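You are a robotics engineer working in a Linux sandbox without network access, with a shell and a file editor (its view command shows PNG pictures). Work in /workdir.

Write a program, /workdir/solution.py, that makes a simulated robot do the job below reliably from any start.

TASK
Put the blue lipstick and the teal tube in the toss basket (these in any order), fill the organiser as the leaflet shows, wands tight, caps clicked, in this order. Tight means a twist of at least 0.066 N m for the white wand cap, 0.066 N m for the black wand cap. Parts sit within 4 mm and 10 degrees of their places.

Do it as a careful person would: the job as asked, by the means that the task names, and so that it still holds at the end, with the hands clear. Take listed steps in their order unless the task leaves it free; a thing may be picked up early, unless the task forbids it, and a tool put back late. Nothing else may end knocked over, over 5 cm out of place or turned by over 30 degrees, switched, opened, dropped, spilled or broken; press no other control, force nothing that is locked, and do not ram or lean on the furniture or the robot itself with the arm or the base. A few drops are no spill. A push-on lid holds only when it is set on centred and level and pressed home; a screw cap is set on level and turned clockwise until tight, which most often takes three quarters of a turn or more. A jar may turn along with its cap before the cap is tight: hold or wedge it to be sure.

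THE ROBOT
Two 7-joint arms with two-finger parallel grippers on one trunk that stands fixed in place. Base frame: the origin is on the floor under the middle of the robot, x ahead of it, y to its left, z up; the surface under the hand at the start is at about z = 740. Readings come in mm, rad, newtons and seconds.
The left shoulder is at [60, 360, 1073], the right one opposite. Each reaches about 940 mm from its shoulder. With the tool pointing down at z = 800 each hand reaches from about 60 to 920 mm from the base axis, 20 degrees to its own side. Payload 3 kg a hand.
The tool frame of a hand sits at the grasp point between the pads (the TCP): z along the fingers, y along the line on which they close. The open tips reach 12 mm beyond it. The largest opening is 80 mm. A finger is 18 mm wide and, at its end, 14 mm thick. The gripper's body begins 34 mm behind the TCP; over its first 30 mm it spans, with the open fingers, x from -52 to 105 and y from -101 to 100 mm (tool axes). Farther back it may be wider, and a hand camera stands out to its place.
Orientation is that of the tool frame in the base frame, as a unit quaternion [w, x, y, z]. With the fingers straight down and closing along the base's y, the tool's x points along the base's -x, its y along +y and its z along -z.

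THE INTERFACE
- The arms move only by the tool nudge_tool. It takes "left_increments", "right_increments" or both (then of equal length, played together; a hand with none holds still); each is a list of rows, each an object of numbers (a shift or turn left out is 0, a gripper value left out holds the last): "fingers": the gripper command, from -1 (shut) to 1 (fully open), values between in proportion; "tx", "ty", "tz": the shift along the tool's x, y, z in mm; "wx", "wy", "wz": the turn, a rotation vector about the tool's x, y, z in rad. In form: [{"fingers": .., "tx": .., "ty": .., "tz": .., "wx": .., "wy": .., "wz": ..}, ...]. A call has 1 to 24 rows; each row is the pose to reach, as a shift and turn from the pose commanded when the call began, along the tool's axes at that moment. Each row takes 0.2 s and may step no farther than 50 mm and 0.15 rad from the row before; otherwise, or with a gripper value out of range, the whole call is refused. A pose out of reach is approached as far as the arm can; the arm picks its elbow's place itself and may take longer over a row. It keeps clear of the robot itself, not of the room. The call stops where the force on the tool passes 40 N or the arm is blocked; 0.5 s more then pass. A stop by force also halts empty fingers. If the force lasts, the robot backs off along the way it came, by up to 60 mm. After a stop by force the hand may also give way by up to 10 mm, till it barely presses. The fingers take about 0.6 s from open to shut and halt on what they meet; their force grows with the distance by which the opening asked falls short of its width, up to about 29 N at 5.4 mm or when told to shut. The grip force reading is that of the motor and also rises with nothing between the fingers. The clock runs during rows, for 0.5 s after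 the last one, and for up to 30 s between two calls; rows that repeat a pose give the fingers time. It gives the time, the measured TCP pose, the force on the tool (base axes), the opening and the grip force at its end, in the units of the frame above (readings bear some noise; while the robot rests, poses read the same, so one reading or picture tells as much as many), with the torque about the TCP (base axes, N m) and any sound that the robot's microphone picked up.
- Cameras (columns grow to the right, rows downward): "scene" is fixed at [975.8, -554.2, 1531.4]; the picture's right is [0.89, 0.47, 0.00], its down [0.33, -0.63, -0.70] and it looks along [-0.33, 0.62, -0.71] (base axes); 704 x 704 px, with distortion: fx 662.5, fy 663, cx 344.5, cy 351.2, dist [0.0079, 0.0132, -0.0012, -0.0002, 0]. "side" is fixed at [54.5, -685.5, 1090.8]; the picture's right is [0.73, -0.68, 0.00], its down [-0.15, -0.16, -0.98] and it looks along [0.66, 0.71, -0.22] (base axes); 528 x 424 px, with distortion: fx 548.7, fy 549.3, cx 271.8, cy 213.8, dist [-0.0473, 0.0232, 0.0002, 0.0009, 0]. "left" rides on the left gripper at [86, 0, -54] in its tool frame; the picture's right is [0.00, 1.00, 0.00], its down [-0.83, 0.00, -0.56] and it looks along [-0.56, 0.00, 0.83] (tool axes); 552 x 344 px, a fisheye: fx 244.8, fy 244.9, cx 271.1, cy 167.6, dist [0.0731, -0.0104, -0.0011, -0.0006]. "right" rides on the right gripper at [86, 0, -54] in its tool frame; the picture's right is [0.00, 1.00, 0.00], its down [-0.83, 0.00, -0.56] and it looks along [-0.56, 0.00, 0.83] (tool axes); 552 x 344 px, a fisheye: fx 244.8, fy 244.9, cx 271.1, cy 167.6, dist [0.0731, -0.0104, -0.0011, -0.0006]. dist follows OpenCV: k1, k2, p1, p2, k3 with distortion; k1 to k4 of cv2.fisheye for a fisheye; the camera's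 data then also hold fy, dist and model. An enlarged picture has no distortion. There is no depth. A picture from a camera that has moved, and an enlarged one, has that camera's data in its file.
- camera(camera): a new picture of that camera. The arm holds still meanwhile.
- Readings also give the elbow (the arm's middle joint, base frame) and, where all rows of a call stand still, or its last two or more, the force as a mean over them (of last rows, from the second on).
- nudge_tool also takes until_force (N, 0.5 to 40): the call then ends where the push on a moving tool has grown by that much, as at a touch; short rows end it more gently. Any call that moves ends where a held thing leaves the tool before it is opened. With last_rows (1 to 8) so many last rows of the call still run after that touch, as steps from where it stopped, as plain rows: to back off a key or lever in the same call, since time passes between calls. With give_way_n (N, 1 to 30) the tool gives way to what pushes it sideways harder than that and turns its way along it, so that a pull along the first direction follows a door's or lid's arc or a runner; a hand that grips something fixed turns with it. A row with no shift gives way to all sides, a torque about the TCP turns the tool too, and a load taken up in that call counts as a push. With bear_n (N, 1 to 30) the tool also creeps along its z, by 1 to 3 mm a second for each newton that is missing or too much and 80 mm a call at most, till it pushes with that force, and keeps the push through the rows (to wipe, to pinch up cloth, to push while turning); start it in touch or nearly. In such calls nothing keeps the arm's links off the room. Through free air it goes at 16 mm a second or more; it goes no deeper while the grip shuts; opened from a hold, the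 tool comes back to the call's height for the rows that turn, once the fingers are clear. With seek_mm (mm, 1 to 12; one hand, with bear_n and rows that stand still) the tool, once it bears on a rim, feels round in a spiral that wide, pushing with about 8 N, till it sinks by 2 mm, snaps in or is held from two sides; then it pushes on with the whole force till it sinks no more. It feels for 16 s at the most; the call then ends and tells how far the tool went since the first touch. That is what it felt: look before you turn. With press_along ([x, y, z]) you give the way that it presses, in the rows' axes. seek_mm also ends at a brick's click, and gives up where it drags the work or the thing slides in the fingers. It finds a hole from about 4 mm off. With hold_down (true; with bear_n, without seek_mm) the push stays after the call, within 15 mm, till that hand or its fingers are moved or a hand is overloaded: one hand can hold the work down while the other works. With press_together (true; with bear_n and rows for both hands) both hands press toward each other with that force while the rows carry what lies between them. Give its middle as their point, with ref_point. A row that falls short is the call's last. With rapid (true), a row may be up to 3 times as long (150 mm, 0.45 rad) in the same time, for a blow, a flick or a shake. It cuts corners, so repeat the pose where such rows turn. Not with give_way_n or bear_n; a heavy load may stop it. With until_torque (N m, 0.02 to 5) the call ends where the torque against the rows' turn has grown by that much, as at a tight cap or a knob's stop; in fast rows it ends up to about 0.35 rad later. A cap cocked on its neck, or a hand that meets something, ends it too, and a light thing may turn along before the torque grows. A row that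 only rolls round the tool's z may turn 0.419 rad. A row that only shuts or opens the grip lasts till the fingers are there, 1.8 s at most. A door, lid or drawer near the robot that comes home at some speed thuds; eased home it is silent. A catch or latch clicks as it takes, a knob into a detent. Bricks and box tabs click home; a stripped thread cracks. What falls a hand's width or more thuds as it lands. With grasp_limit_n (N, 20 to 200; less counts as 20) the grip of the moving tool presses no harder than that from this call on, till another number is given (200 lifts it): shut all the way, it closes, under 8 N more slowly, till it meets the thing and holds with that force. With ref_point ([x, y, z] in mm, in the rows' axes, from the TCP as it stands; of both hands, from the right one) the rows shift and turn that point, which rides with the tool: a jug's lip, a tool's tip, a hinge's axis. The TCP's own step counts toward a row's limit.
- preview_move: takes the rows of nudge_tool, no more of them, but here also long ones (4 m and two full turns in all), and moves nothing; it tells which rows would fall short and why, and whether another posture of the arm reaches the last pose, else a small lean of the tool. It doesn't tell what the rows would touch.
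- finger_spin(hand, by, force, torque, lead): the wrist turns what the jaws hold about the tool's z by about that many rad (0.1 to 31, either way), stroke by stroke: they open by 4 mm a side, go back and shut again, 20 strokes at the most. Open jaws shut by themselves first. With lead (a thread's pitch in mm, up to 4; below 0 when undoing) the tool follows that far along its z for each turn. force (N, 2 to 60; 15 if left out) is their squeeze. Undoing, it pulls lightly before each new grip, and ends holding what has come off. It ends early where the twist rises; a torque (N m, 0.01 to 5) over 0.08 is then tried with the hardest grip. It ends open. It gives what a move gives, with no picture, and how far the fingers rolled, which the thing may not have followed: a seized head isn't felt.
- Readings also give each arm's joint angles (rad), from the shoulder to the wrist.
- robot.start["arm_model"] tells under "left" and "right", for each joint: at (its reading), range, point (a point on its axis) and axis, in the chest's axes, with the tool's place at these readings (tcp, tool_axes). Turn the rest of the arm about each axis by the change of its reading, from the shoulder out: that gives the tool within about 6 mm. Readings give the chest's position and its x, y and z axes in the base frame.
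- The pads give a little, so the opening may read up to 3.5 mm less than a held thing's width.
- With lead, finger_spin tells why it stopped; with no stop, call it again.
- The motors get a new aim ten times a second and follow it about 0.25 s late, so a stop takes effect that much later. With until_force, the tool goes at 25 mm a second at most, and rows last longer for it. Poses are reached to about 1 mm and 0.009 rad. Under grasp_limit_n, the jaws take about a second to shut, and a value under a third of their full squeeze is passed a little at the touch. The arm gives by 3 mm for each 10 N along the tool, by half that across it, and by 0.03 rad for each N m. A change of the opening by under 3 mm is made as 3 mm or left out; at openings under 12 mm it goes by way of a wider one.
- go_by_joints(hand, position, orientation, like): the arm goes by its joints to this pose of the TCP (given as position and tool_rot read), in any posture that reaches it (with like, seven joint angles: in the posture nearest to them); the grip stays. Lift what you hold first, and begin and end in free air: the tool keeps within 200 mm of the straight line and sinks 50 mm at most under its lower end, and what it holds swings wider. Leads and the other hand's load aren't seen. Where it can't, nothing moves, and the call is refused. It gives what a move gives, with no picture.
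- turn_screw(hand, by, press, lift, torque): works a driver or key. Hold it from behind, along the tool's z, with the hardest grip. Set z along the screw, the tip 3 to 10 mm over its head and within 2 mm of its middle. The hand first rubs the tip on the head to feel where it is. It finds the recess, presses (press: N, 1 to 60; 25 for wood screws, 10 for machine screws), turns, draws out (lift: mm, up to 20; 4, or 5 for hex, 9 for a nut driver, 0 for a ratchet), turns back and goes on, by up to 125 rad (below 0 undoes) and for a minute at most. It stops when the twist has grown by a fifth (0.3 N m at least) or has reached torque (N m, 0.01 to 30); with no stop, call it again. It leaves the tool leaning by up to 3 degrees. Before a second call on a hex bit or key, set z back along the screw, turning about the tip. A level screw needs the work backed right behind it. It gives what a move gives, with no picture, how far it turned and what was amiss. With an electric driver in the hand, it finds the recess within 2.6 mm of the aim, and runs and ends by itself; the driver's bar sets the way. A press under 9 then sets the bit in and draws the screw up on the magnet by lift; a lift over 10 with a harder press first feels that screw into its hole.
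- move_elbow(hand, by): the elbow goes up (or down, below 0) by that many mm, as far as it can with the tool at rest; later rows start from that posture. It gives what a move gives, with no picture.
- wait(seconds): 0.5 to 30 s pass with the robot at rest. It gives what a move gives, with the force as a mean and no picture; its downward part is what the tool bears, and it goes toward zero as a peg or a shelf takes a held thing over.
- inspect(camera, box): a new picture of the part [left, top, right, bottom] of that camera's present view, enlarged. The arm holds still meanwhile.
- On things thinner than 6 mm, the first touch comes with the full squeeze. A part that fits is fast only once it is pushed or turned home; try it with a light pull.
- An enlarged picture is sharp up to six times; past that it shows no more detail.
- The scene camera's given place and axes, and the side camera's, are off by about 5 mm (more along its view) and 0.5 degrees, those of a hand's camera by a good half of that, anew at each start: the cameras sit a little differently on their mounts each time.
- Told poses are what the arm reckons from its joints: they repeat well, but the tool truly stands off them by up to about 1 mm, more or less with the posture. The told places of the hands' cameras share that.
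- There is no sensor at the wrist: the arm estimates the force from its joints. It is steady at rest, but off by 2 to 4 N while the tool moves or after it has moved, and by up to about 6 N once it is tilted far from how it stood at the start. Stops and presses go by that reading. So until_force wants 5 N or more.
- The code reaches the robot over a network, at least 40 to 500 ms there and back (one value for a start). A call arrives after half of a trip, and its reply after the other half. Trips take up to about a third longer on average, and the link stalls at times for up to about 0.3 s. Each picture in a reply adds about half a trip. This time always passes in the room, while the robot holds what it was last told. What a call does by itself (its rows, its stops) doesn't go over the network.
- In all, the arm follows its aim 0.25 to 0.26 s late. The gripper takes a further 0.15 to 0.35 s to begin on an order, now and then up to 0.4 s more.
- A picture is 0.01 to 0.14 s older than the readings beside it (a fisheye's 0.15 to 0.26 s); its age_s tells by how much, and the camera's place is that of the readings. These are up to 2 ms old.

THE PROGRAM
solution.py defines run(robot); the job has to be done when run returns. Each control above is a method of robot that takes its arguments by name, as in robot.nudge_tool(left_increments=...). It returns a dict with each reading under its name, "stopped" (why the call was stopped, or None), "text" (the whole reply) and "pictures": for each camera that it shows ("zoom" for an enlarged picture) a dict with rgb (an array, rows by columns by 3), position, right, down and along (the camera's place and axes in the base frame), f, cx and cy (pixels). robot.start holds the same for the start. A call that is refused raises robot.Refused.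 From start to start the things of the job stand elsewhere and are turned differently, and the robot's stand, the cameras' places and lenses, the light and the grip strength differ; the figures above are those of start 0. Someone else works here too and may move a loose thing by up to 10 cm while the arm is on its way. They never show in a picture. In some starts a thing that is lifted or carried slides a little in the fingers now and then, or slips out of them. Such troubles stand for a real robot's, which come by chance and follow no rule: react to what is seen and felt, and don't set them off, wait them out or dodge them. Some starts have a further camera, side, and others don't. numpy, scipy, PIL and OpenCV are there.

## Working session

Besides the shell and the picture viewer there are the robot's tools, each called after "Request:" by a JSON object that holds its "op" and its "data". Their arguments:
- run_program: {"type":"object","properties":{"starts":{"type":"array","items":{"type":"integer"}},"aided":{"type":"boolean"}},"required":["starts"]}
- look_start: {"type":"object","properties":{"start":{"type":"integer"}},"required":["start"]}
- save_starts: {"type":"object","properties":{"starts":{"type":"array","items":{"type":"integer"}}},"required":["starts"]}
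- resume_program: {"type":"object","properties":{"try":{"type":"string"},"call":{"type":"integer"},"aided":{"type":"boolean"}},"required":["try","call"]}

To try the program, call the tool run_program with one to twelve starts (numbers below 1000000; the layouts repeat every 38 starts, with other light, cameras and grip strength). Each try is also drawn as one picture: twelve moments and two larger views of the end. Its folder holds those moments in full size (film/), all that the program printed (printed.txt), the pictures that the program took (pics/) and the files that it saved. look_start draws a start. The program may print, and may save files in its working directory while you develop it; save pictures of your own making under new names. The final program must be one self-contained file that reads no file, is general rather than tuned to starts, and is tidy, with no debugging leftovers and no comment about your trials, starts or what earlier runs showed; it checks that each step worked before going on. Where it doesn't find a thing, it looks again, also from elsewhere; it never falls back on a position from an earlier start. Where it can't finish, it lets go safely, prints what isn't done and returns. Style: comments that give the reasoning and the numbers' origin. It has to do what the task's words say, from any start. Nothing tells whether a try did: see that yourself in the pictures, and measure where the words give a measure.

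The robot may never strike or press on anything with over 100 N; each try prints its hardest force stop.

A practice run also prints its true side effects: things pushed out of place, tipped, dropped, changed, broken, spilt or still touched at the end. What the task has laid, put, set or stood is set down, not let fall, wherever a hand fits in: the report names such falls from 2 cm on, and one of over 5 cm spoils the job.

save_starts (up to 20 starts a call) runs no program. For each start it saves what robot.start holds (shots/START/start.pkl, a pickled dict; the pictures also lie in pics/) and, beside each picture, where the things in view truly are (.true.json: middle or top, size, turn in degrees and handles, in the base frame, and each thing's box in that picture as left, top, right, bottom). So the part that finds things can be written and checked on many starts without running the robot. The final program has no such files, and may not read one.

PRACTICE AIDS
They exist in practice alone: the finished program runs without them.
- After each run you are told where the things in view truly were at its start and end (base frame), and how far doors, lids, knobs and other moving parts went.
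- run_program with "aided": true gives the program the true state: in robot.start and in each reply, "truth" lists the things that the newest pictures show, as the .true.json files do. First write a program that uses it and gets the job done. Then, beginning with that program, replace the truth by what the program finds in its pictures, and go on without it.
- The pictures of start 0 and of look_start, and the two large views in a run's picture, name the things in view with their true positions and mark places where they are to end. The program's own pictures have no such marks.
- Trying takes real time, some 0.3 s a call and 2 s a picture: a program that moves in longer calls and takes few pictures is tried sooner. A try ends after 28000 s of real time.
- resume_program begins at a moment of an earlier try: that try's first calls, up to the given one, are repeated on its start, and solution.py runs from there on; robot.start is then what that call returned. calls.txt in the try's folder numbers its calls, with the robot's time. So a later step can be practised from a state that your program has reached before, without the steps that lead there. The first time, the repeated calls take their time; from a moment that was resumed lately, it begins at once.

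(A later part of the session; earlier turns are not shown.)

```bash
cd /workdir; cat src/c_find.py src/c_gone.py
```

```text
# ----------------------------------------------------------------------------- finding by colour
AREA = (330, 1030, -520, 700)  # the table as far as the hands reach: x from, to, y from, to
# The leaflet is an A3 sheet leaning back at 60 degrees. Its reddish drawings of the organiser
# cover these rectangles: across from, to (rightward from its middle), up from, to.
DRAWINGS = ((-192, -110, 36, 68), (-90, 43, 30, 84), (58, 196, 34, 108), (-194, -105, 178, 212),
            (-88, -6, 176, 208), (14, 96, 176, 208), (114, 196, 176, 208))
LEAFLET_UP = np.array([0.5, 0, 0.866])


def likeness(views, name, feet):
    """For each of the feet, how much the pictures look as if that thing stood there, 0 to 1: its
    colour bands must be where they belong, and stop at its outline."""
    kind = KINDS[name]
    bands = kind.bands(kind.marks)
    first, last = bands[0], bands[-1]
    total, weight = np.zeros(len(feet)), np.zeros(len(feet))
    for view in views:
        sight = view.eye - (feet + 30 * Z)
        facing = unit(sight * (1, 1, 0))
        aside = np.cross(Z, facing)
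        match, shown = 0, np.ones(len(feet), bool)
        for height, half, colour in bands:
            pixels = view.project(feet + height * Z + half[0] * facing)
            match += np.log(0.04 + view.read(view.colour(colour), pixels))
            shown &= view.read(view.usable, pixels) > 0.99
        match = np.exp(match / len(bands)) - 0.04
        beyond = [(first[2], (first[0] + 10) * Z + side * 15 * aside) for side in (-1, 1)]
        beyond += [(first[2], -8 * Z + 13 * facing), (last[2], (kind.parts[-1].z1 + 8) * Z - 13 * facing)]
        for colour, offset in beyond:
            if colour not in PALE:
                match *= 1 - 0.6 * view.sample(view.colour(colour), feet + offset)
        # A view counts for more when it is near and shows the thing from the side.
        worth = shown * (unit(sight) * facing).sum(1) * (300 / np.linalg.norm(sight, axis=1)) ** 2
        total += worth * match
        weight += worth
    return total / (weight + 0.2)


def blend(views, image_of, points, doubt=0.03):
    """The mean over the views that show each point, the near ones counting for more."""
    total = weight = 0
    for view in views:
        pixels = view.project(points)
        worth = view.read(view.usable, pixels) * (300 / np.linalg.norm(points - view.eye, axis=-1)) ** 3
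        total, weight = total + worth * view.read(image_of(view), pixels), weight + worth
    return total / (weight + doubt)


def nearest(views, point, count=4):
    """The views that show the point from closest."""
    return sorted(views, key=lambda view: (not view.shows(point), np.linalg.norm(view.eye - point)))[:count]


def top_pattern(name, u, v):
    """Where a big thing's top has its colour, and the regions where it must not."""
    half = KINDS[name].parts[0].head
    out = np.maximum(abs(u) - half[0], abs(v) - half[1])
    around = (out > 5) & (out < 14)
    if name == 'organiser':
        cell = np.min([np.maximum(abs(u - x), abs(v - y)) for x, y in CELLS.values()], 0)
        return (out < -1) & (cell > 15), [cell < 11, around]
    return (out < -1) & (out > -12), [around]


def find_big(views, name, count):
    """The `count` best places for the organiser, the basket or the stand, as (score, body),
    by matching its top in the plane at its height."""
    grid = table_grid(np.arange(AREA[0] - 100, AREA[1] + 100, 3.0), np.arange(AREA[2] - 100, AREA[3] + 100, 3.0),
                      KINDS[name].parts[0].z1)
    image = blend(views, lambda view: view.colour(KINDS[name].parts[0].colour), grid).astype(np.float32)
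    offsets = table_grid(*[np.arange(-120, 121, 3.0)] * 2) * (1, 1, 0)
    yaws, scores = np.arange(0, 180, 5), []
    for yaw in yaws:
        inside, outsides = top_pattern(name, *(offsets @ turn(Z, yaw)).transpose(2, 0, 1)[:2])
        pattern = inside / inside.sum() - sum(o / o.sum() for o in outsides) / len(outsides)
        scores.append(cv2.filter2D(image, -1, pattern.astype(np.float32), borderType=cv2.BORDER_CONSTANT))
    best, found = np.max(scores, 0), []
    for _ in range(count):
        at = np.unravel_index(best.argmax(), best.shape)
        yaw = yaws[np.argmax([score[at] for score in scores])]
        found.append((best[at], Body(name, (*grid[at][:2], TABLE), turn(Z, yaw))))
        best[np.linalg.norm(grid - grid[at], axis=-1) < 50] = -1
    return found


def fit_big(views, name, known, contents):
    """The organiser or the basket: the best by its edges of the likely places and the known one.
    The organiser's ends look alike, so it is taken to have turned by less than a quarter."""
    guesses = [body for _, body in find_big(views, name, 3)]
    if known:
        guesses = [known] + [resting(name, body.foot, known.yaw + wrap(body.yaw - known.yaw, 180)) for body in guesses]
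    fits = [fit_resting(nearest(views, body.foot), body, contents, 9) for body in guesses]
    return max(fits, key=lambda fit: fit.quality)


def facing_front(views, organiser):
    """The cells look the same from both sides; the gold word KEEP marks the front."""
    flipped = organiser.moved(rotation=turn(Z, 180), pivot=organiser.point((0, 3, 0)))
    word = np.array([(x, y, 30) for x in range(-18, 19) for y in range(-46, -37)], float)
    return max((organiser, flipped), key=lambda body: blend(views, View.gold, body.point(word)).mean())


def find_leaflet(views):
    """The leaflet as (middle of its foot, axes), by sweeping its plane through the pictures."""
    across, up = np.arange(-AREA[3], -AREA[2], 6.0), np.arange(8, 225, 8.0)
    u, v = np.meshgrid(np.arange(-222, 223, 6.0), up, indexing='ij')
    pattern = sum((u > a) & (u < b) & (v > c) & (v < d) for a, b, c, d in DRAWINGS).astype(np.float32)

    def match(x, yaw):
        axes = turn(Z, yaw)
        points = (x, 0, TABLE) - across[:, None, None] * axes[:, 1] + up[:, None] * (axes @ LEAFLET_UP)
        image = blend(views, View.reddish, points).astype(np.float32)
        scores = cv2.matchTemplate(image, pattern, cv2.TM_CCOEFF_NORMED)[:, 0]
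        return scores.max(), x, yaw, (x, 0, TABLE) - (across[scores.argmax()] + 222) * axes[:, 1]

    _, x, _, _ = max(match(x, 0) for x in range(700, 1080, 10))
    _, _, yaw, foot = max(match(x + dx, yaw) for dx in range(-15, 16, 3) for yaw in range(-4, 5))
    return foot, turn(Z, yaw)


def leaflet_points(foot, axes):
    """Its face and the sides of its easel, set proud by the sweep's error of 4 mm and 2 degrees."""
    face = [u * Y + v * LEAFLET_UP for u in range(-216, 217, 12) for v in range(0, 301, 12)]
    sides = [(0.5 * v, u, h) for u in (-216, 216) for v in range(0, 301, 30) for h in np.arange(0, 0.866 * v, 20)]
    points = np.array(face + sides)
    return foot + (points - (4 + 0.03 * abs(points[:, 1:2])) * X) @ axes.T


def under_leaflet(leaflet, points, margin):
    local = (points - leaflet[0]) @ leaflet[1]
    return (local[..., 0] > -margin) & (abs(local[..., 1]) < 216 + margin)


def covered(views, grid, leaflet):
    """Where on the grid something hides the table: beyond its front edge, and not the leaflet."""
    bare = blend(views, View.bare, grid + 8 * Z) > 0.55
    return ~bare & (np.cumsum(bare, 0) > 3) & ~under_leaflet(leaflet, grid, 5), bare


def find_clutter(views, known, leaflet):
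    """What else stands about, as points on its hull, and the spots where the table is clear.
    Where the table is hidden something stands, no higher than where the pictures see past it."""
    grid = table_grid(np.arange(AREA[0], AREA[1] + 30, 10.0), np.arange(AREA[2], AREA[3] + 100, 10.0))
    taken, bare = covered(views, grid, leaflet)
    taken &= ~under_leaflet(leaflet, grid, 25)
    for body in known:
        taken &= body.distance(grid + 15 * Z) > 25
    taken = cv2.morphologyEx(taken.astype(np.uint8), cv2.MORPH_OPEN, np.ones((2, 2))) > 0
    levels = np.arange(15, 280, 15.0)
    solid = np.zeros(taken.shape + levels.shape, bool)
    solid[taken] = np.cumsum(blend(views, View.bare, grid[taken][:, None] + levels[:, None] * Z) > 0.4, 1) == 0
    core = np.all([np.roll(solid, s, axis) for axis, s in ((0, 1), (0, -1), (1, 1), (1, -1), (2, -1))], 0)
    clear = cv2.erode((bare & ~under_leaflet(leaflet, grid, 0)).astype(np.uint8), np.ones((9, 9)), borderValue=0) > 0
    return (grid[:, :, None] + levels[:, None] * Z)[solid & ~core], grid[clear]


def open_places(views, known, leaflet):
    """Where on the table a small thing could be: not bare, and not taken by a known thing."""
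    feet = table_grid(np.arange(*AREA[:2], 3.0), np.arange(*AREA[2:], 3.0))
    feet = feet[covered(views, feet, leaflet)[0]]
    for body in known:
        feet = feet[body.distance(feet + 12 * Z) > 8]
    return feet


def find_standing(views, names, feet):
    """Gives each name its best place, as {name: (score, body)}. The surest goes first, and no
    two share a place."""
    scores, found = {name: likeness(views, name, feet) for name in names}, {}
    while scores and len(feet):
        name = max(scores, key=lambda n: scores[n].max())
        score = scores.pop(name)
        apart = np.linalg.norm(feet - feet[score.argmax()], axis=1)
        peak = np.maximum(score - 0.7 * score.max(), 0) * (apart < 12) + 1e-9 * (apart == 0)
        found[name] = score.max(), Body(name, peak @ feet / peak.sum())
        for other in scores.values():
            other *= apart > 18
    return found


def area_in_basket(view, name, basket):
    """How many square mm of the basket's floor show the thing's colour."""
    floor = basket.point([(x, y, 12) for x in range(-56, 57, 2) for y in range(-33, 34, 2)])
    return 4 * (view.sample(view.colour(telling_part(name).colour) * view.usable, floor) > 0.3).sum()


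def fit_stand(views, stand, others, reach):
    """Fits the stand by its own edges; the quality also counts the two wands in their holes."""
    wands = [wand_in(stand, name) for name in WANDS]
    fit = fit_resting(views, stand, others + wands, reach)
    caps = [fit_resting(views, wand_in(fit.body, name), [fit.body] + wands, 3) for name in WANDS]
    return fit._replace(quality=math.prod(f.quality for f in caps + [fit]) ** (1 / 3))


def find_stand(views, near, known):
    """The fit of the wand stand. A black cap over wood marks one end, and the wood tells
    which way it runs from there. Other things have these colours too, so places close to the
    point `near` are tried first, and the edges decide."""
    def wood(points):
        return blend(views, lambda view: view.colour('wood'), points)

    feet = table_grid(np.arange(*AREA[:2], 3.0), np.arange(*AREA[2:], 3.0)).reshape(-1, 3)
    score = likeness(views, 'black wand cap', feet + 12 * Z) * wood(feet + 25 * Z)
    score /= 1 + (np.linalg.norm(feet - near, axis=1) / 300) ** 2
    inside = [(x, y, z) for x in (-33, -11, 11, 33) for y in (-12, 12) for z in (15, 45)]
    found = [fit_stand(nearest(views, known.foot), known, [], 4)] if known else []
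    for _ in range(3):
        end = feet[score.argmax()]
        score *= np.linalg.norm(feet - end, axis=1) > 50
        stands = [Body('stand', end + (x, y, 0) - turn(Z, yaw) @ (22.5 * X), turn(Z, yaw))
                  for yaw in range(0, 360, 6) for x in (-6, 0, 6) for y in (-6, 0, 6)]
        stand = stands[wood(np.array([s.point(inside) for s in stands])).mean(1).argmax()]
        found.append(fit_stand(nearest(views, end), stand, [], 9))
    return max(found, key=lambda f: f.quality)


def wand_in(stand, name):
    return Body(name, stand.point(WAND_HOLES[name]), stand.axes)


def calibrate(views, organiser):
    """The mount of one camera from its pictures of the organiser, taken at different yaws: only
    the true mount lets all of them agree on where the organiser is. Returns (mount, organiser)."""
    matches = []
    for view in views:
        loose = Freedom(np.eye(3), organiser.point((0, 0, 30)), (20, 20, 10, 1, 1, 10))
        starts = [fit_edges([view], organiser.moved(lift * Z), [], loose, 16, (-4, 0, 4)) for lift in (-6, 0, 6)]
        fit = refine_edges([view], max(starts, key=lambda f: f.quality).body, [], loose)
        if fit.quality < 0.3:
            raise Trouble('the organiser is not clear in a calibration picture')
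        matches += fit.matches

    def placed(x):
        return organiser.moved((x[6], x[7], 0), turn(Z, x[8]))

    def misses(x):
        result = [x[:3] / 6, x[3:6] / 10]  # the mounts are off by some mm and some mrad
        for view, points, pixels, normals, weights in matches:
            view.remount(x[:6])
            result.append(((view.project(placed(x).point(points)) - pixels) * normals).sum(1) * weights / 0.3)
        return np.concatenate(result)

    solution = least_squares(misses, np.zeros(9), loss='soft_l1')
    if np.percentile(abs(solution.fun[6:]), 80) > 1.5:
        raise Trouble('the calibration pictures disagree about the organiser')
    return solution.x[:6], placed(solution.x)


# ----------------------------------------------------------------------------- finding what has fallen
FLOORS = TABLE, TABLE + CELL_FLOOR, TABLE + 30  # the table, a cell, the organiser's top


def telling_part(name):
    """The longest part that has a colour; of the white wand that is its tip."""
    return max((part for part in KINDS[name].parts if part.colour not in PALE), key=lambda part: part.z1 - part.z0)


def masked(views, bodies, sheet):
    """The views without the leaflet and the known things, save those that a thing can lie in or on."""
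    hulls = [body.skin for body in bodies if body.name not in ('organiser', 'basket')] + [sheet]
    return [view.without(hulls) for view in views]


def colour_spots(views, earlier, name, near):
    """Points in space at which the views agree on the thing's colour, and the earlier ones did
    not, the best first. `near` is where it was lost."""
    grid = np.stack([table_grid(np.arange(*AREA[:2], 4.0), np.arange(*AREA[2:], 4.0), h) for h in range(10, 71, 10)])

    def image(view):
        return cv2.dilate(view.colour(telling_part(name).colour), np.ones((3, 3)))

    score = blend(views, image, grid, doubt=1) - 0.8 * blend(earlier, image, grid, doubt=1)
    score /= 1 + (np.linalg.norm((grid - near)[..., :2], axis=-1) / 300) ** 2
    while score.max() > 0.05:
        spot = grid[np.unravel_index(score.argmax(), score.shape)]
        yield spot
        score[np.linalg.norm((grid - spot)[..., :2], axis=-1) < 40] = 0


def agreement(views, name, feet, axes, margin):
    """For many poses at once: does the thing's colour show `margin` inside its outline and not
    that far outside, and is there a step between the two? What is hidden counts neither way."""
    kind = KINDS[name]
    low, high = kind.parts[0].z0, kind.parts[-1].z1
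    bands = kind.bands(np.linspace(low + 3, high - 3, 8))
    total = 0
    for view in views:
        sight = unit(view.eye - feet - high / 2 * axes)
        slant = (sight * axes).sum(1, keepdims=True)
        facing, along = unit(sight - slant * axes), unit(axes - slant * sight)
        aside = np.cross(axes, facing)
        marks = [(feet + h * axes + side * half.mean() * aside, side * aside, half.mean(), colour)
                 for h, half, colour in bands for side in (-1, 1)]
        for (h, half, colour), side in zip(kind.bands((low, high)), (-1, 1)):
            marks += [(feet + h * axes - side * np.sign(slant) * half.min() * facing, side * along, 9, colour)] * 2
        for points, outward, radius, colour in marks:
            inner, outer = view.project(points - min(margin, radius) * outward), view.project(points + margin * outward)
            a, b = view.read(view.smooth(), inner), view.read(view.smooth(), outer)
            step = np.linalg.norm(a - b, axis=1) / ((a + b).mean(1) / 2 + 0.3)
            match = view.read(view.colour(colour), inner)
            if colour not in PALE:
                match = 2 * match - view.read(view.colour(colour), outer)
            total += view.read(view.usable, inner) * view.read(view.usable, outer) * (
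                (0.3 if colour in PALE else 0.5) * match + step / (step + 0.2) - 0.45)
    return total / (len(views) * len(marks))


def posed(name, foot, axis, roll=0):
    lean = math.degrees(math.acos(np.clip(axis[2], -1, 1)))
    return Body(name, foot, turn(Z, bearing(axis)) @ turn(Y, lean) @ turn(Z, roll))


def search_pose(views, name, spot):
    """Poses for a thing that has its colour at the spot, the best first. Poses are drawn at random,
    most of them level or upright; then ever closer round the best, in several separate groups."""
    part, random, length = telling_part(name), np.random.default_rng(0), KINDS[name].parts[-1].z1
    cube = spot + np.array(list(itertools.product(range(-16, 17, 2), repeat=3)))
    weight = blend(views, lambda view: view.colour(part.colour), cube, doubt=3) ** 3 + 1e-9
    groups, count = 8, 1500
    axes = random.normal(size=(groups, count, 3))
    axes[:4, :, 2], axes[4] = 0, 9 * Z
    axes = unit(axes)
    feet = random.choice(cube, (groups, count), p=weight / weight.sum()) - random.uniform(part.z0, part.z1, (groups, count, 1)) * axes
    for margin in (4, 3, 2.5, 2, 1.5, 1.5):
        score = agreement(views, name, feet.reshape(-1, 3), axes.reshape(-1, 3), margin).reshape(groups, -1)
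        score -= np.minimum(feet, feet + length * axes)[..., 2] < TABLE - 3
        best = np.arange(groups)[:, None], np.argsort(-score)[:, :20]
        found = [(feet[best][i, 0], axes[best][i, 0]) for i in np.argsort(-score.max(1))]
        feet, heads = (np.repeat(ends[best], 20, 1) for ends in (feet, feet + length * axes))
        feet, heads = (ends + random.normal(0, margin / 2, ends.shape) for ends in (feet, heads))
        axes = unit(heads - feet)
        feet = (feet + heads - length * axes) / 2
    return found


def settled(body):
    """The thing as it would be if it stood, or lay, squarely on the nearest floor."""
    if body.lean < 25:
        floor = min(FLOORS, key=lambda z: abs(z - body.foot[2]))
        return resting(body.name, (*body.middle[:2], floor), bearing(body.axes[:, 0]))
    floor = min(FLOORS[::2], key=lambda z: abs(z + GIRTH - body.middle[2]))
    level = resting(body.name, (0, 0, floor), bearing(body.axes[:, 2]), lying=True)
    return level.moved((body.middle - level.middle) * (1, 1, 0))


def flipped(body):
    return body.moved(rotation=turn(body.axes[:, 1], 180), pivot=body.middle)


def headward(views, body):
    """Above zero if a cap or the sealed lipstick, whose outlines are the same either way round,
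    has its ends the right way. A cap's bore is darker than its colour by 1.1 or more, its top by
    0.55 at most. The lipstick's seam and print make the half at its foot the rougher one."""
    total, ring = 0.0, np.c_[section((1, 1), 1, 32), np.zeros(32)]
    for view in views:
        sight = unit(body.local(view.eye) - body.height / 2 * Z)
        if body.name in CAPS:
            end = body.point(np.multiply.outer((2, 4, 6), ring) + body.height * (sight[2] > 0) * Z)
            light = view.sample(view.tones()[0], end)[view.shows(end)] - COLOURS[body.kind.parts[0].colour][0]
            if len(light) > 30 and abs(sight[2]) > 0.2:
                total += sight[2] * np.clip(np.median(light) + 0.85, -0.5, 0.5)
        else:
            side = body.point(9.9 * ring[ring @ unit(sight * (1, 1, 0)) > 0.5, None] + np.outer(np.arange(12, 64.1, 0.5), Z))
            light, shown = view.sample(view.tones()[0], side), view.shows(side)
            rough = np.minimum(abs(light[:, :-4] + light[:, 4:] - 2 * light[:, 2:-2]), 0.3) * (shown & shown[:, ::-1])[:, 2:-2]
            total += 10 * (rough - rough[:, ::-1])[:, :rough.shape[1] // 2 - 8].mean()
    return total


def fit_anyhow(views, name, spot, guesses, others, sheet):
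    """The best fit of a thing that has its colour at the spot, however it stands, lies or leans.
    Resting squarely is likelier than leaning, so those poses and the guesses get a head start."""
    clear = masked(views, others, sheet)
    others = [body for body in others if body.name != 'basket']  # it is hollow
    period, leaning = KINDS[name].period, []
    for foot, axis in search_pose(clear, name, spot)[:4]:
        bodies = [posed(name, foot, axis, roll) for roll in range(0, period or 1, 30)]
        free = [Freedom(body.axes, body.middle, (5, 5, 5, 8, 8, 15 if period else 0.001)) for body in bodies]
        leaning.append(max((refine_edges(views, body, others, freedom, (2, 1.4, 1, 0.7, 0.5))
                            for body, freedom in zip(bodies, free)), key=lambda fit: fit.quality))
    square = [fit_resting(views, body, others, 3, 180 * (body.lean < 1) + 4) for body in guesses + [settled(fit.body) for fit in leaning]]
    fits = square + leaning
    scores = agreement(clear, name, np.array([fit.body.foot for fit in fits]), np.array([fit.body.axes[:, 2] for fit in fits]), 1.5)
    best = fits[np.argmax([fit.quality + score / 2 + 0.1 * (i < len(square)) for i, (fit, score) in enumerate(zip(fits, scores))])]
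    if len(best.body.kind.parts) == 1 and headward(clear, best.body) < -0.3 * best.body.axes[2, 2]:  # upright is likelier
        return best._replace(body=flipped(best.body))
    return best
```

```bash
cd /workdir; cat src/d_arm.py
```

```text
# ----------------------------------------------------------------------------- the arms
# The fingers point down. `yaw` turns the hand about the vertical (at 0 the camera is on the
# robot's side and the fingers close along y); it is not wrapped, as the wrist can't turn
# endlessly. `tilt` leans the fingers away from the camera's side, about the line they close on.
class Pose(namedtuple('Pose', 'position yaw tilt')):
    def axes(self):
        return turn(Z, self.yaw) @ np.diag([-1.0, 1, -1]) @ turn(Y, -self.tilt)

    def shifted(self, shift):
        return Pose(self.position + shift, self.yaw, self.tilt)

    def at_height(self, z):
        return self.shifted((z - self.position[2]) * Z)

    def apart(self, other):
        """In mm, with a degree counted as one."""
        return np.linalg.norm(other.position - self.position) + math.hypot(other.yaw - self.yaw, other.tilt - self.tilt)

    def towards(self, other, step=45, angle=7.5):
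        """Poses on the way to the other; the steps keep under a row's 50 mm and 0.15 rad."""
        count = max(1, math.ceil(max(np.linalg.norm(other.position - self.position) / step,
                                     math.hypot(other.yaw - self.yaw, other.tilt - self.tilt) / angle)))
        return [Pose(*(a + (b - a) * i / count for a, b in zip(self, other))) for i in range(1, count + 1)]


MAX_TILT = 52  # beyond this the hand's body comes lower than its fingers


def tilt_for(up):
    """The tilt at which that direction (tool axes) points up."""
    return math.degrees(math.atan2(-up[0], -up[2]))


def holding(held, foot, yaw, lean=0):
    """The pose at this yaw that has the held thing (a body in tool axes) at `foot`, with that lean."""
    tilt = tilt_for(held.axes[:, 2])
    pose = Pose(foot, yaw, tilt - math.copysign(lean, tilt))
    return pose.shifted(-pose.axes @ held.foot)


def in_hand(name, grip, tilt, ahead=0.0):
    """A thing in tool axes, held at the height `grip` so that it is upright at that tilt. The pads
    reach past the TCP, so a tilted hand can also take a thing whose axis is a little `ahead`."""
    axes = Pose(None, 0, tilt).axes.T
    return Body(name, axes @ (ahead * X - grip * Z), axes)


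class Arm:
    """One arm with its hand and its camera."""
    STRETCH = 716  # shoulder to wrist: 719 by the arm's model, less a margin from the straight elbow

    def __init__(self, robot, hand):
        self.robot, self.hand, self.side = robot, hand, 1 if hand == 'left' else -1
        start = robot.start
        self.shoulder = start['chest position'] + np.array(start['arm_model'][hand]['point'][0]) @ start['chest axes']
        self.home = Pose(np.array([330, 500 * self.side, 1030.0]), 0, 0)  # out of the other's way
        self.pose, self.clicked = Pose(None, 0.0, 0.0), False
        self.held = None  # the thing in the fingers, as a body in tool axes
        self.slid = 0.0   # how far down it seems to have slid since it was taken
        self.snags = []   # the poses at which it was blocked
        self.read(start)
        self.first_joints = self.joints
        self.mount, self.white = np.zeros(6), np.full(3, 150)
        self.lens = self.view(start['pictures'][hand])

    def read(self, reply):
        w, *xyz = reply[f'{self.hand}_tool_rot']
        self.axes = Rotation.from_quat([*xyz, w]).as_matrix()
        self.gap = reply[f'{self.hand}_finger_gap']
        yaw = self.pose.yaw + wrap(bearing(self.axes[:, 1]) - 90 - self.pose.yaw)
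        self.pose = Pose(np.array(reply[f'{self.hand}_position'], float), yaw, tilt_for(self.axes[2]))
        self.joints = [float(angle) for angle in reply[f'{self.hand}_joint angles']]
        self.force = reply[f'{self.hand}_ft_force'][2]  # its vertical part
        self.clicked |= 'snap' in reply['text']
        if self.held and (self.gap < 2 or 'left the tool' in (reply['stopped'] or '')):
            name, self.held = self.held.name, None
            raise Trouble(f'the {name} slipped out of the fingers')
        return reply

    def winding(self):
        """Near the shoulder the arm's three lengthwise joints wind up; each ends at 2.86 rad."""
        return max(map(abs, self.joints[:5:2]))

    def unwind(self):
        """From high up, where the hand is free to swing, it goes home into a posture like its first.
        The robot may find no way there, so a place farther from the shoulder is tried as well."""
        *xyz, w = Rotation.from_matrix(self.home.axes).as_quat().tolist()
        for pose in (self.home, self.home.shifted((170, -100 * self.side, 70))):
            with contextlib.suppress(self.robot.Refused):
                reply = self.robot.go_by_joints(hand=self.hand, position=pose.position.tolist(),
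                                                orientation=[w, *xyz], like=self.first_joints)
                self.pose = pose
                self.read(reply)
                return self.go(self.home)

    def stretch(self, pose):
        """The wrist is 207 behind the TCP and 88 off the tool's axis, towards the shoulder."""
        line = pose.position - self.shoulder
        along = line @ pose.axes[:, 2]
        return math.hypot(along - 207, math.sqrt(max(line @ line - along ** 2, 0)) - 88)

    def wrist(self, pose):
        """The wrist's place, as an upright pose whose x points to the shoulder."""
        line, axis = self.shoulder - pose.position, pose.axes[:, 2]
        return Pose(pose.position - 207 * axis + 88 * unit(line - (line @ axis) * axis), bearing(-line), 0)

    def bend(self, pose):
        """The sine of how far the hand is bent down from the forearm, with the elbow up; half of a
        bend to the side counts too. Below 0 the wrist tends to wind up, and at -0.45 it is at its end.
        The links are 327 and 393 long, and the forearm's axis points 12 degrees below its link."""
        line = self.wrist(pose).position - self.shoulder
        span, ahead = np.linalg.norm(line), unit(line * (1, 1, 0))
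        at_wrist = math.acos(min(1, (span ** 2 + 393 ** 2 - 327 ** 2) / (2 * 393 * span)))
        slope = math.asin(line[2] / span) - at_wrist - math.radians(12)
        x, y, z = pose.axes[:, 2]
        return (x * ahead[0] + y * ahead[1]) * math.sin(slope) - z * math.cos(slope) + abs(x * ahead[1] - y * ahead[0]) / 2

    def twist(self, pose):
        """How far the last joint is from the middle of its range, which is 164 degrees either
        way. That middle lies 45 degrees inward of the way the arm points."""
        return pose.yaw - bearing(pose.position - self.shoulder) + 45 * self.side

    def leeway(self, pose):
        """How much farther it could go: outwards, and across towards the other hand at its home."""
        return min(self.STRETCH - self.stretch(pose), 270 + self.side * pose.position[1])

    def reaches(self, pose):
        return abs(pose.tilt) < MAX_TILT and abs(self.twist(pose)) < 158 and self.stretch(pose) > 260 and self.leeway(pose) > 0

    def send(self, shifts, turns, **options):
        """Shifts (base axes) and turns (tool axes) are counted from the measured pose, so each
        move also takes out what the one before it missed."""
        rows = [dict(zip(('tx', 'ty', 'tz', 'wx', 'wy', 'wz'), map(float, (*shift @ self.axes, *rotation))))
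                for shift, rotation in zip(shifts, turns)]
        return self.read(self.robot.nudge_tool(**{f'{self.hand}_increments': rows}, **options))

    def relative(self, start, poses, **options):
        """Moves as from `start` through the poses. Counted from a pose that it was sent to, the
        arm doesn't press ever harder against a thing that keeps it from getting there."""
        return self.send([p.position - start.position for p in poses],
                         [Rotation.from_matrix(start.axes.T @ p.axes).as_rotvec() for p in poses], **options)

    def follow(self, poses, **options):
        """Goes through the poses, in calls of at most 24 rows and less than half a turn."""
        while True:
            poses = self.pose.towards(poses[0]) + poses[1:]
            rows = list(itertools.takewhile(lambda p: abs(p.yaw - self.pose.yaw) < 165, poses[:24]))
            reply = self.send([p.position - self.pose.position for p in rows],
                              [Rotation.from_matrix(self.axes.T @ p.axes).as_rotvec() for p in rows], **options)
            if reply['stopped']:
                raise Blocked(f"a move was stopped: {reply['stopped']}")
            if self.pose.apart(rows[-1]) > 6:
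                self.settle()
                if self.pose.apart(rows[-1]) > 6:
                    raise Short(f'the {self.hand} arm fell short of a pose')
            poses = poses[len(rows):]
            if not poses:
                return

    def go(self, pose, step=45, angle=7.5, **options):
        self.follow(self.pose.towards(pose, step, angle), **options)

    def slide(self, shift, step, **options):
        """A straight move that leaves the orientation alone."""
        count = min(24, int(np.linalg.norm(shift) / step) + 1)
        return self.send([shift * (i + 1) / count for i in range(count)], np.zeros((count, 3)), **options)

    def rise_to(self, z):
        if self.slide(max(z - self.pose.position[2], 1) * Z, 10)['stopped']:
            raise Trouble(f'the {self.hand} hand is held back')

    def set_gap(self, gap, **options):
        rows = [{'fingers': min(gap, 80) / 40 - 1}, {}, {}]
        return self.read(self.robot.nudge_tool(**{f'{self.hand}_increments': rows}, **options))

    def settle(self):
        """A picture is older than the pose told with it, so the arm must have come to rest."""
        for _ in range(8):
            before = self.pose.position
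            reply = self.read(self.robot.wait(seconds=0.5))
            if np.linalg.norm(self.pose.position - before) < 0.25:
                break
        return reply

    def view(self, picture):
        return View(picture, (self.pose.position, self.axes, self.gap), self.white, self.mount)

    def look(self):
        self.settle()
        return self.view(self.robot.camera(camera=self.hand)['pictures'][self.hand])

    def zoom(self, points, margin=12):
        """An enlarged picture of the points; a box under a sixth of the picture adds no detail."""
        self.settle()
        self.lens.remount(self.mount)
        pixels = self.lens.project(self.lens.tool[0] + (points - self.pose.position) @ self.axes @ self.lens.tool[1].T)
        size = np.array(self.lens.picture['rgb'].shape[1::-1])
        pixels = np.clip(pixels, 0, size)
        half = int(np.clip(np.ptp(pixels, axis=0).max() / 2 + margin, size[0] / 12, size[1] / 2 - 1))
        u, v = np.clip((pixels.min(0) + pixels.max(0)) / 2, half, size - half).astype(int).tolist()
        box = [u - half, v - half, u + half, v + half]
        return self.view(self.robot.inspect(camera=self.hand, box=box)['pictures']['zoom'])

    def load(self):
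        """The held thing in the base frame."""
        return Body(self.held.name, self.pose.position + self.axes @ self.held.foot, self.axes @ self.held.axes)

    def grasp(self, body):
        """Notes a thing that the jaws have shut on, and tells whether they are on its flats. They
        centre it, and in that case have turned it square. The pads give by up to 2.5 mm."""
        up, foot = body.axes[:, 2] @ self.axes, (body.foot - self.pose.position) @ self.axes
        grip, square = -foot @ up, abs(self.gap - body.kind.width) < 2.5 or not body.kind.period
        axes = Pose(None, 0, tilt_for(up)).axes.T if square else self.axes.T @ body.axes
        self.held, self.slid = Body(body.name, (foot + grip * up) * (1, 0, 1) - grip * axes[:, 2], axes), 0.0
        return square

    def hold(self, body):
        self.slid = max(0.0, self.slid + (self.load().foot - body.foot) @ body.axes[:, 2])
        self.held = Body(body.name, (body.foot - self.pose.position) @ self.axes, self.axes.T @ body.axes)
```

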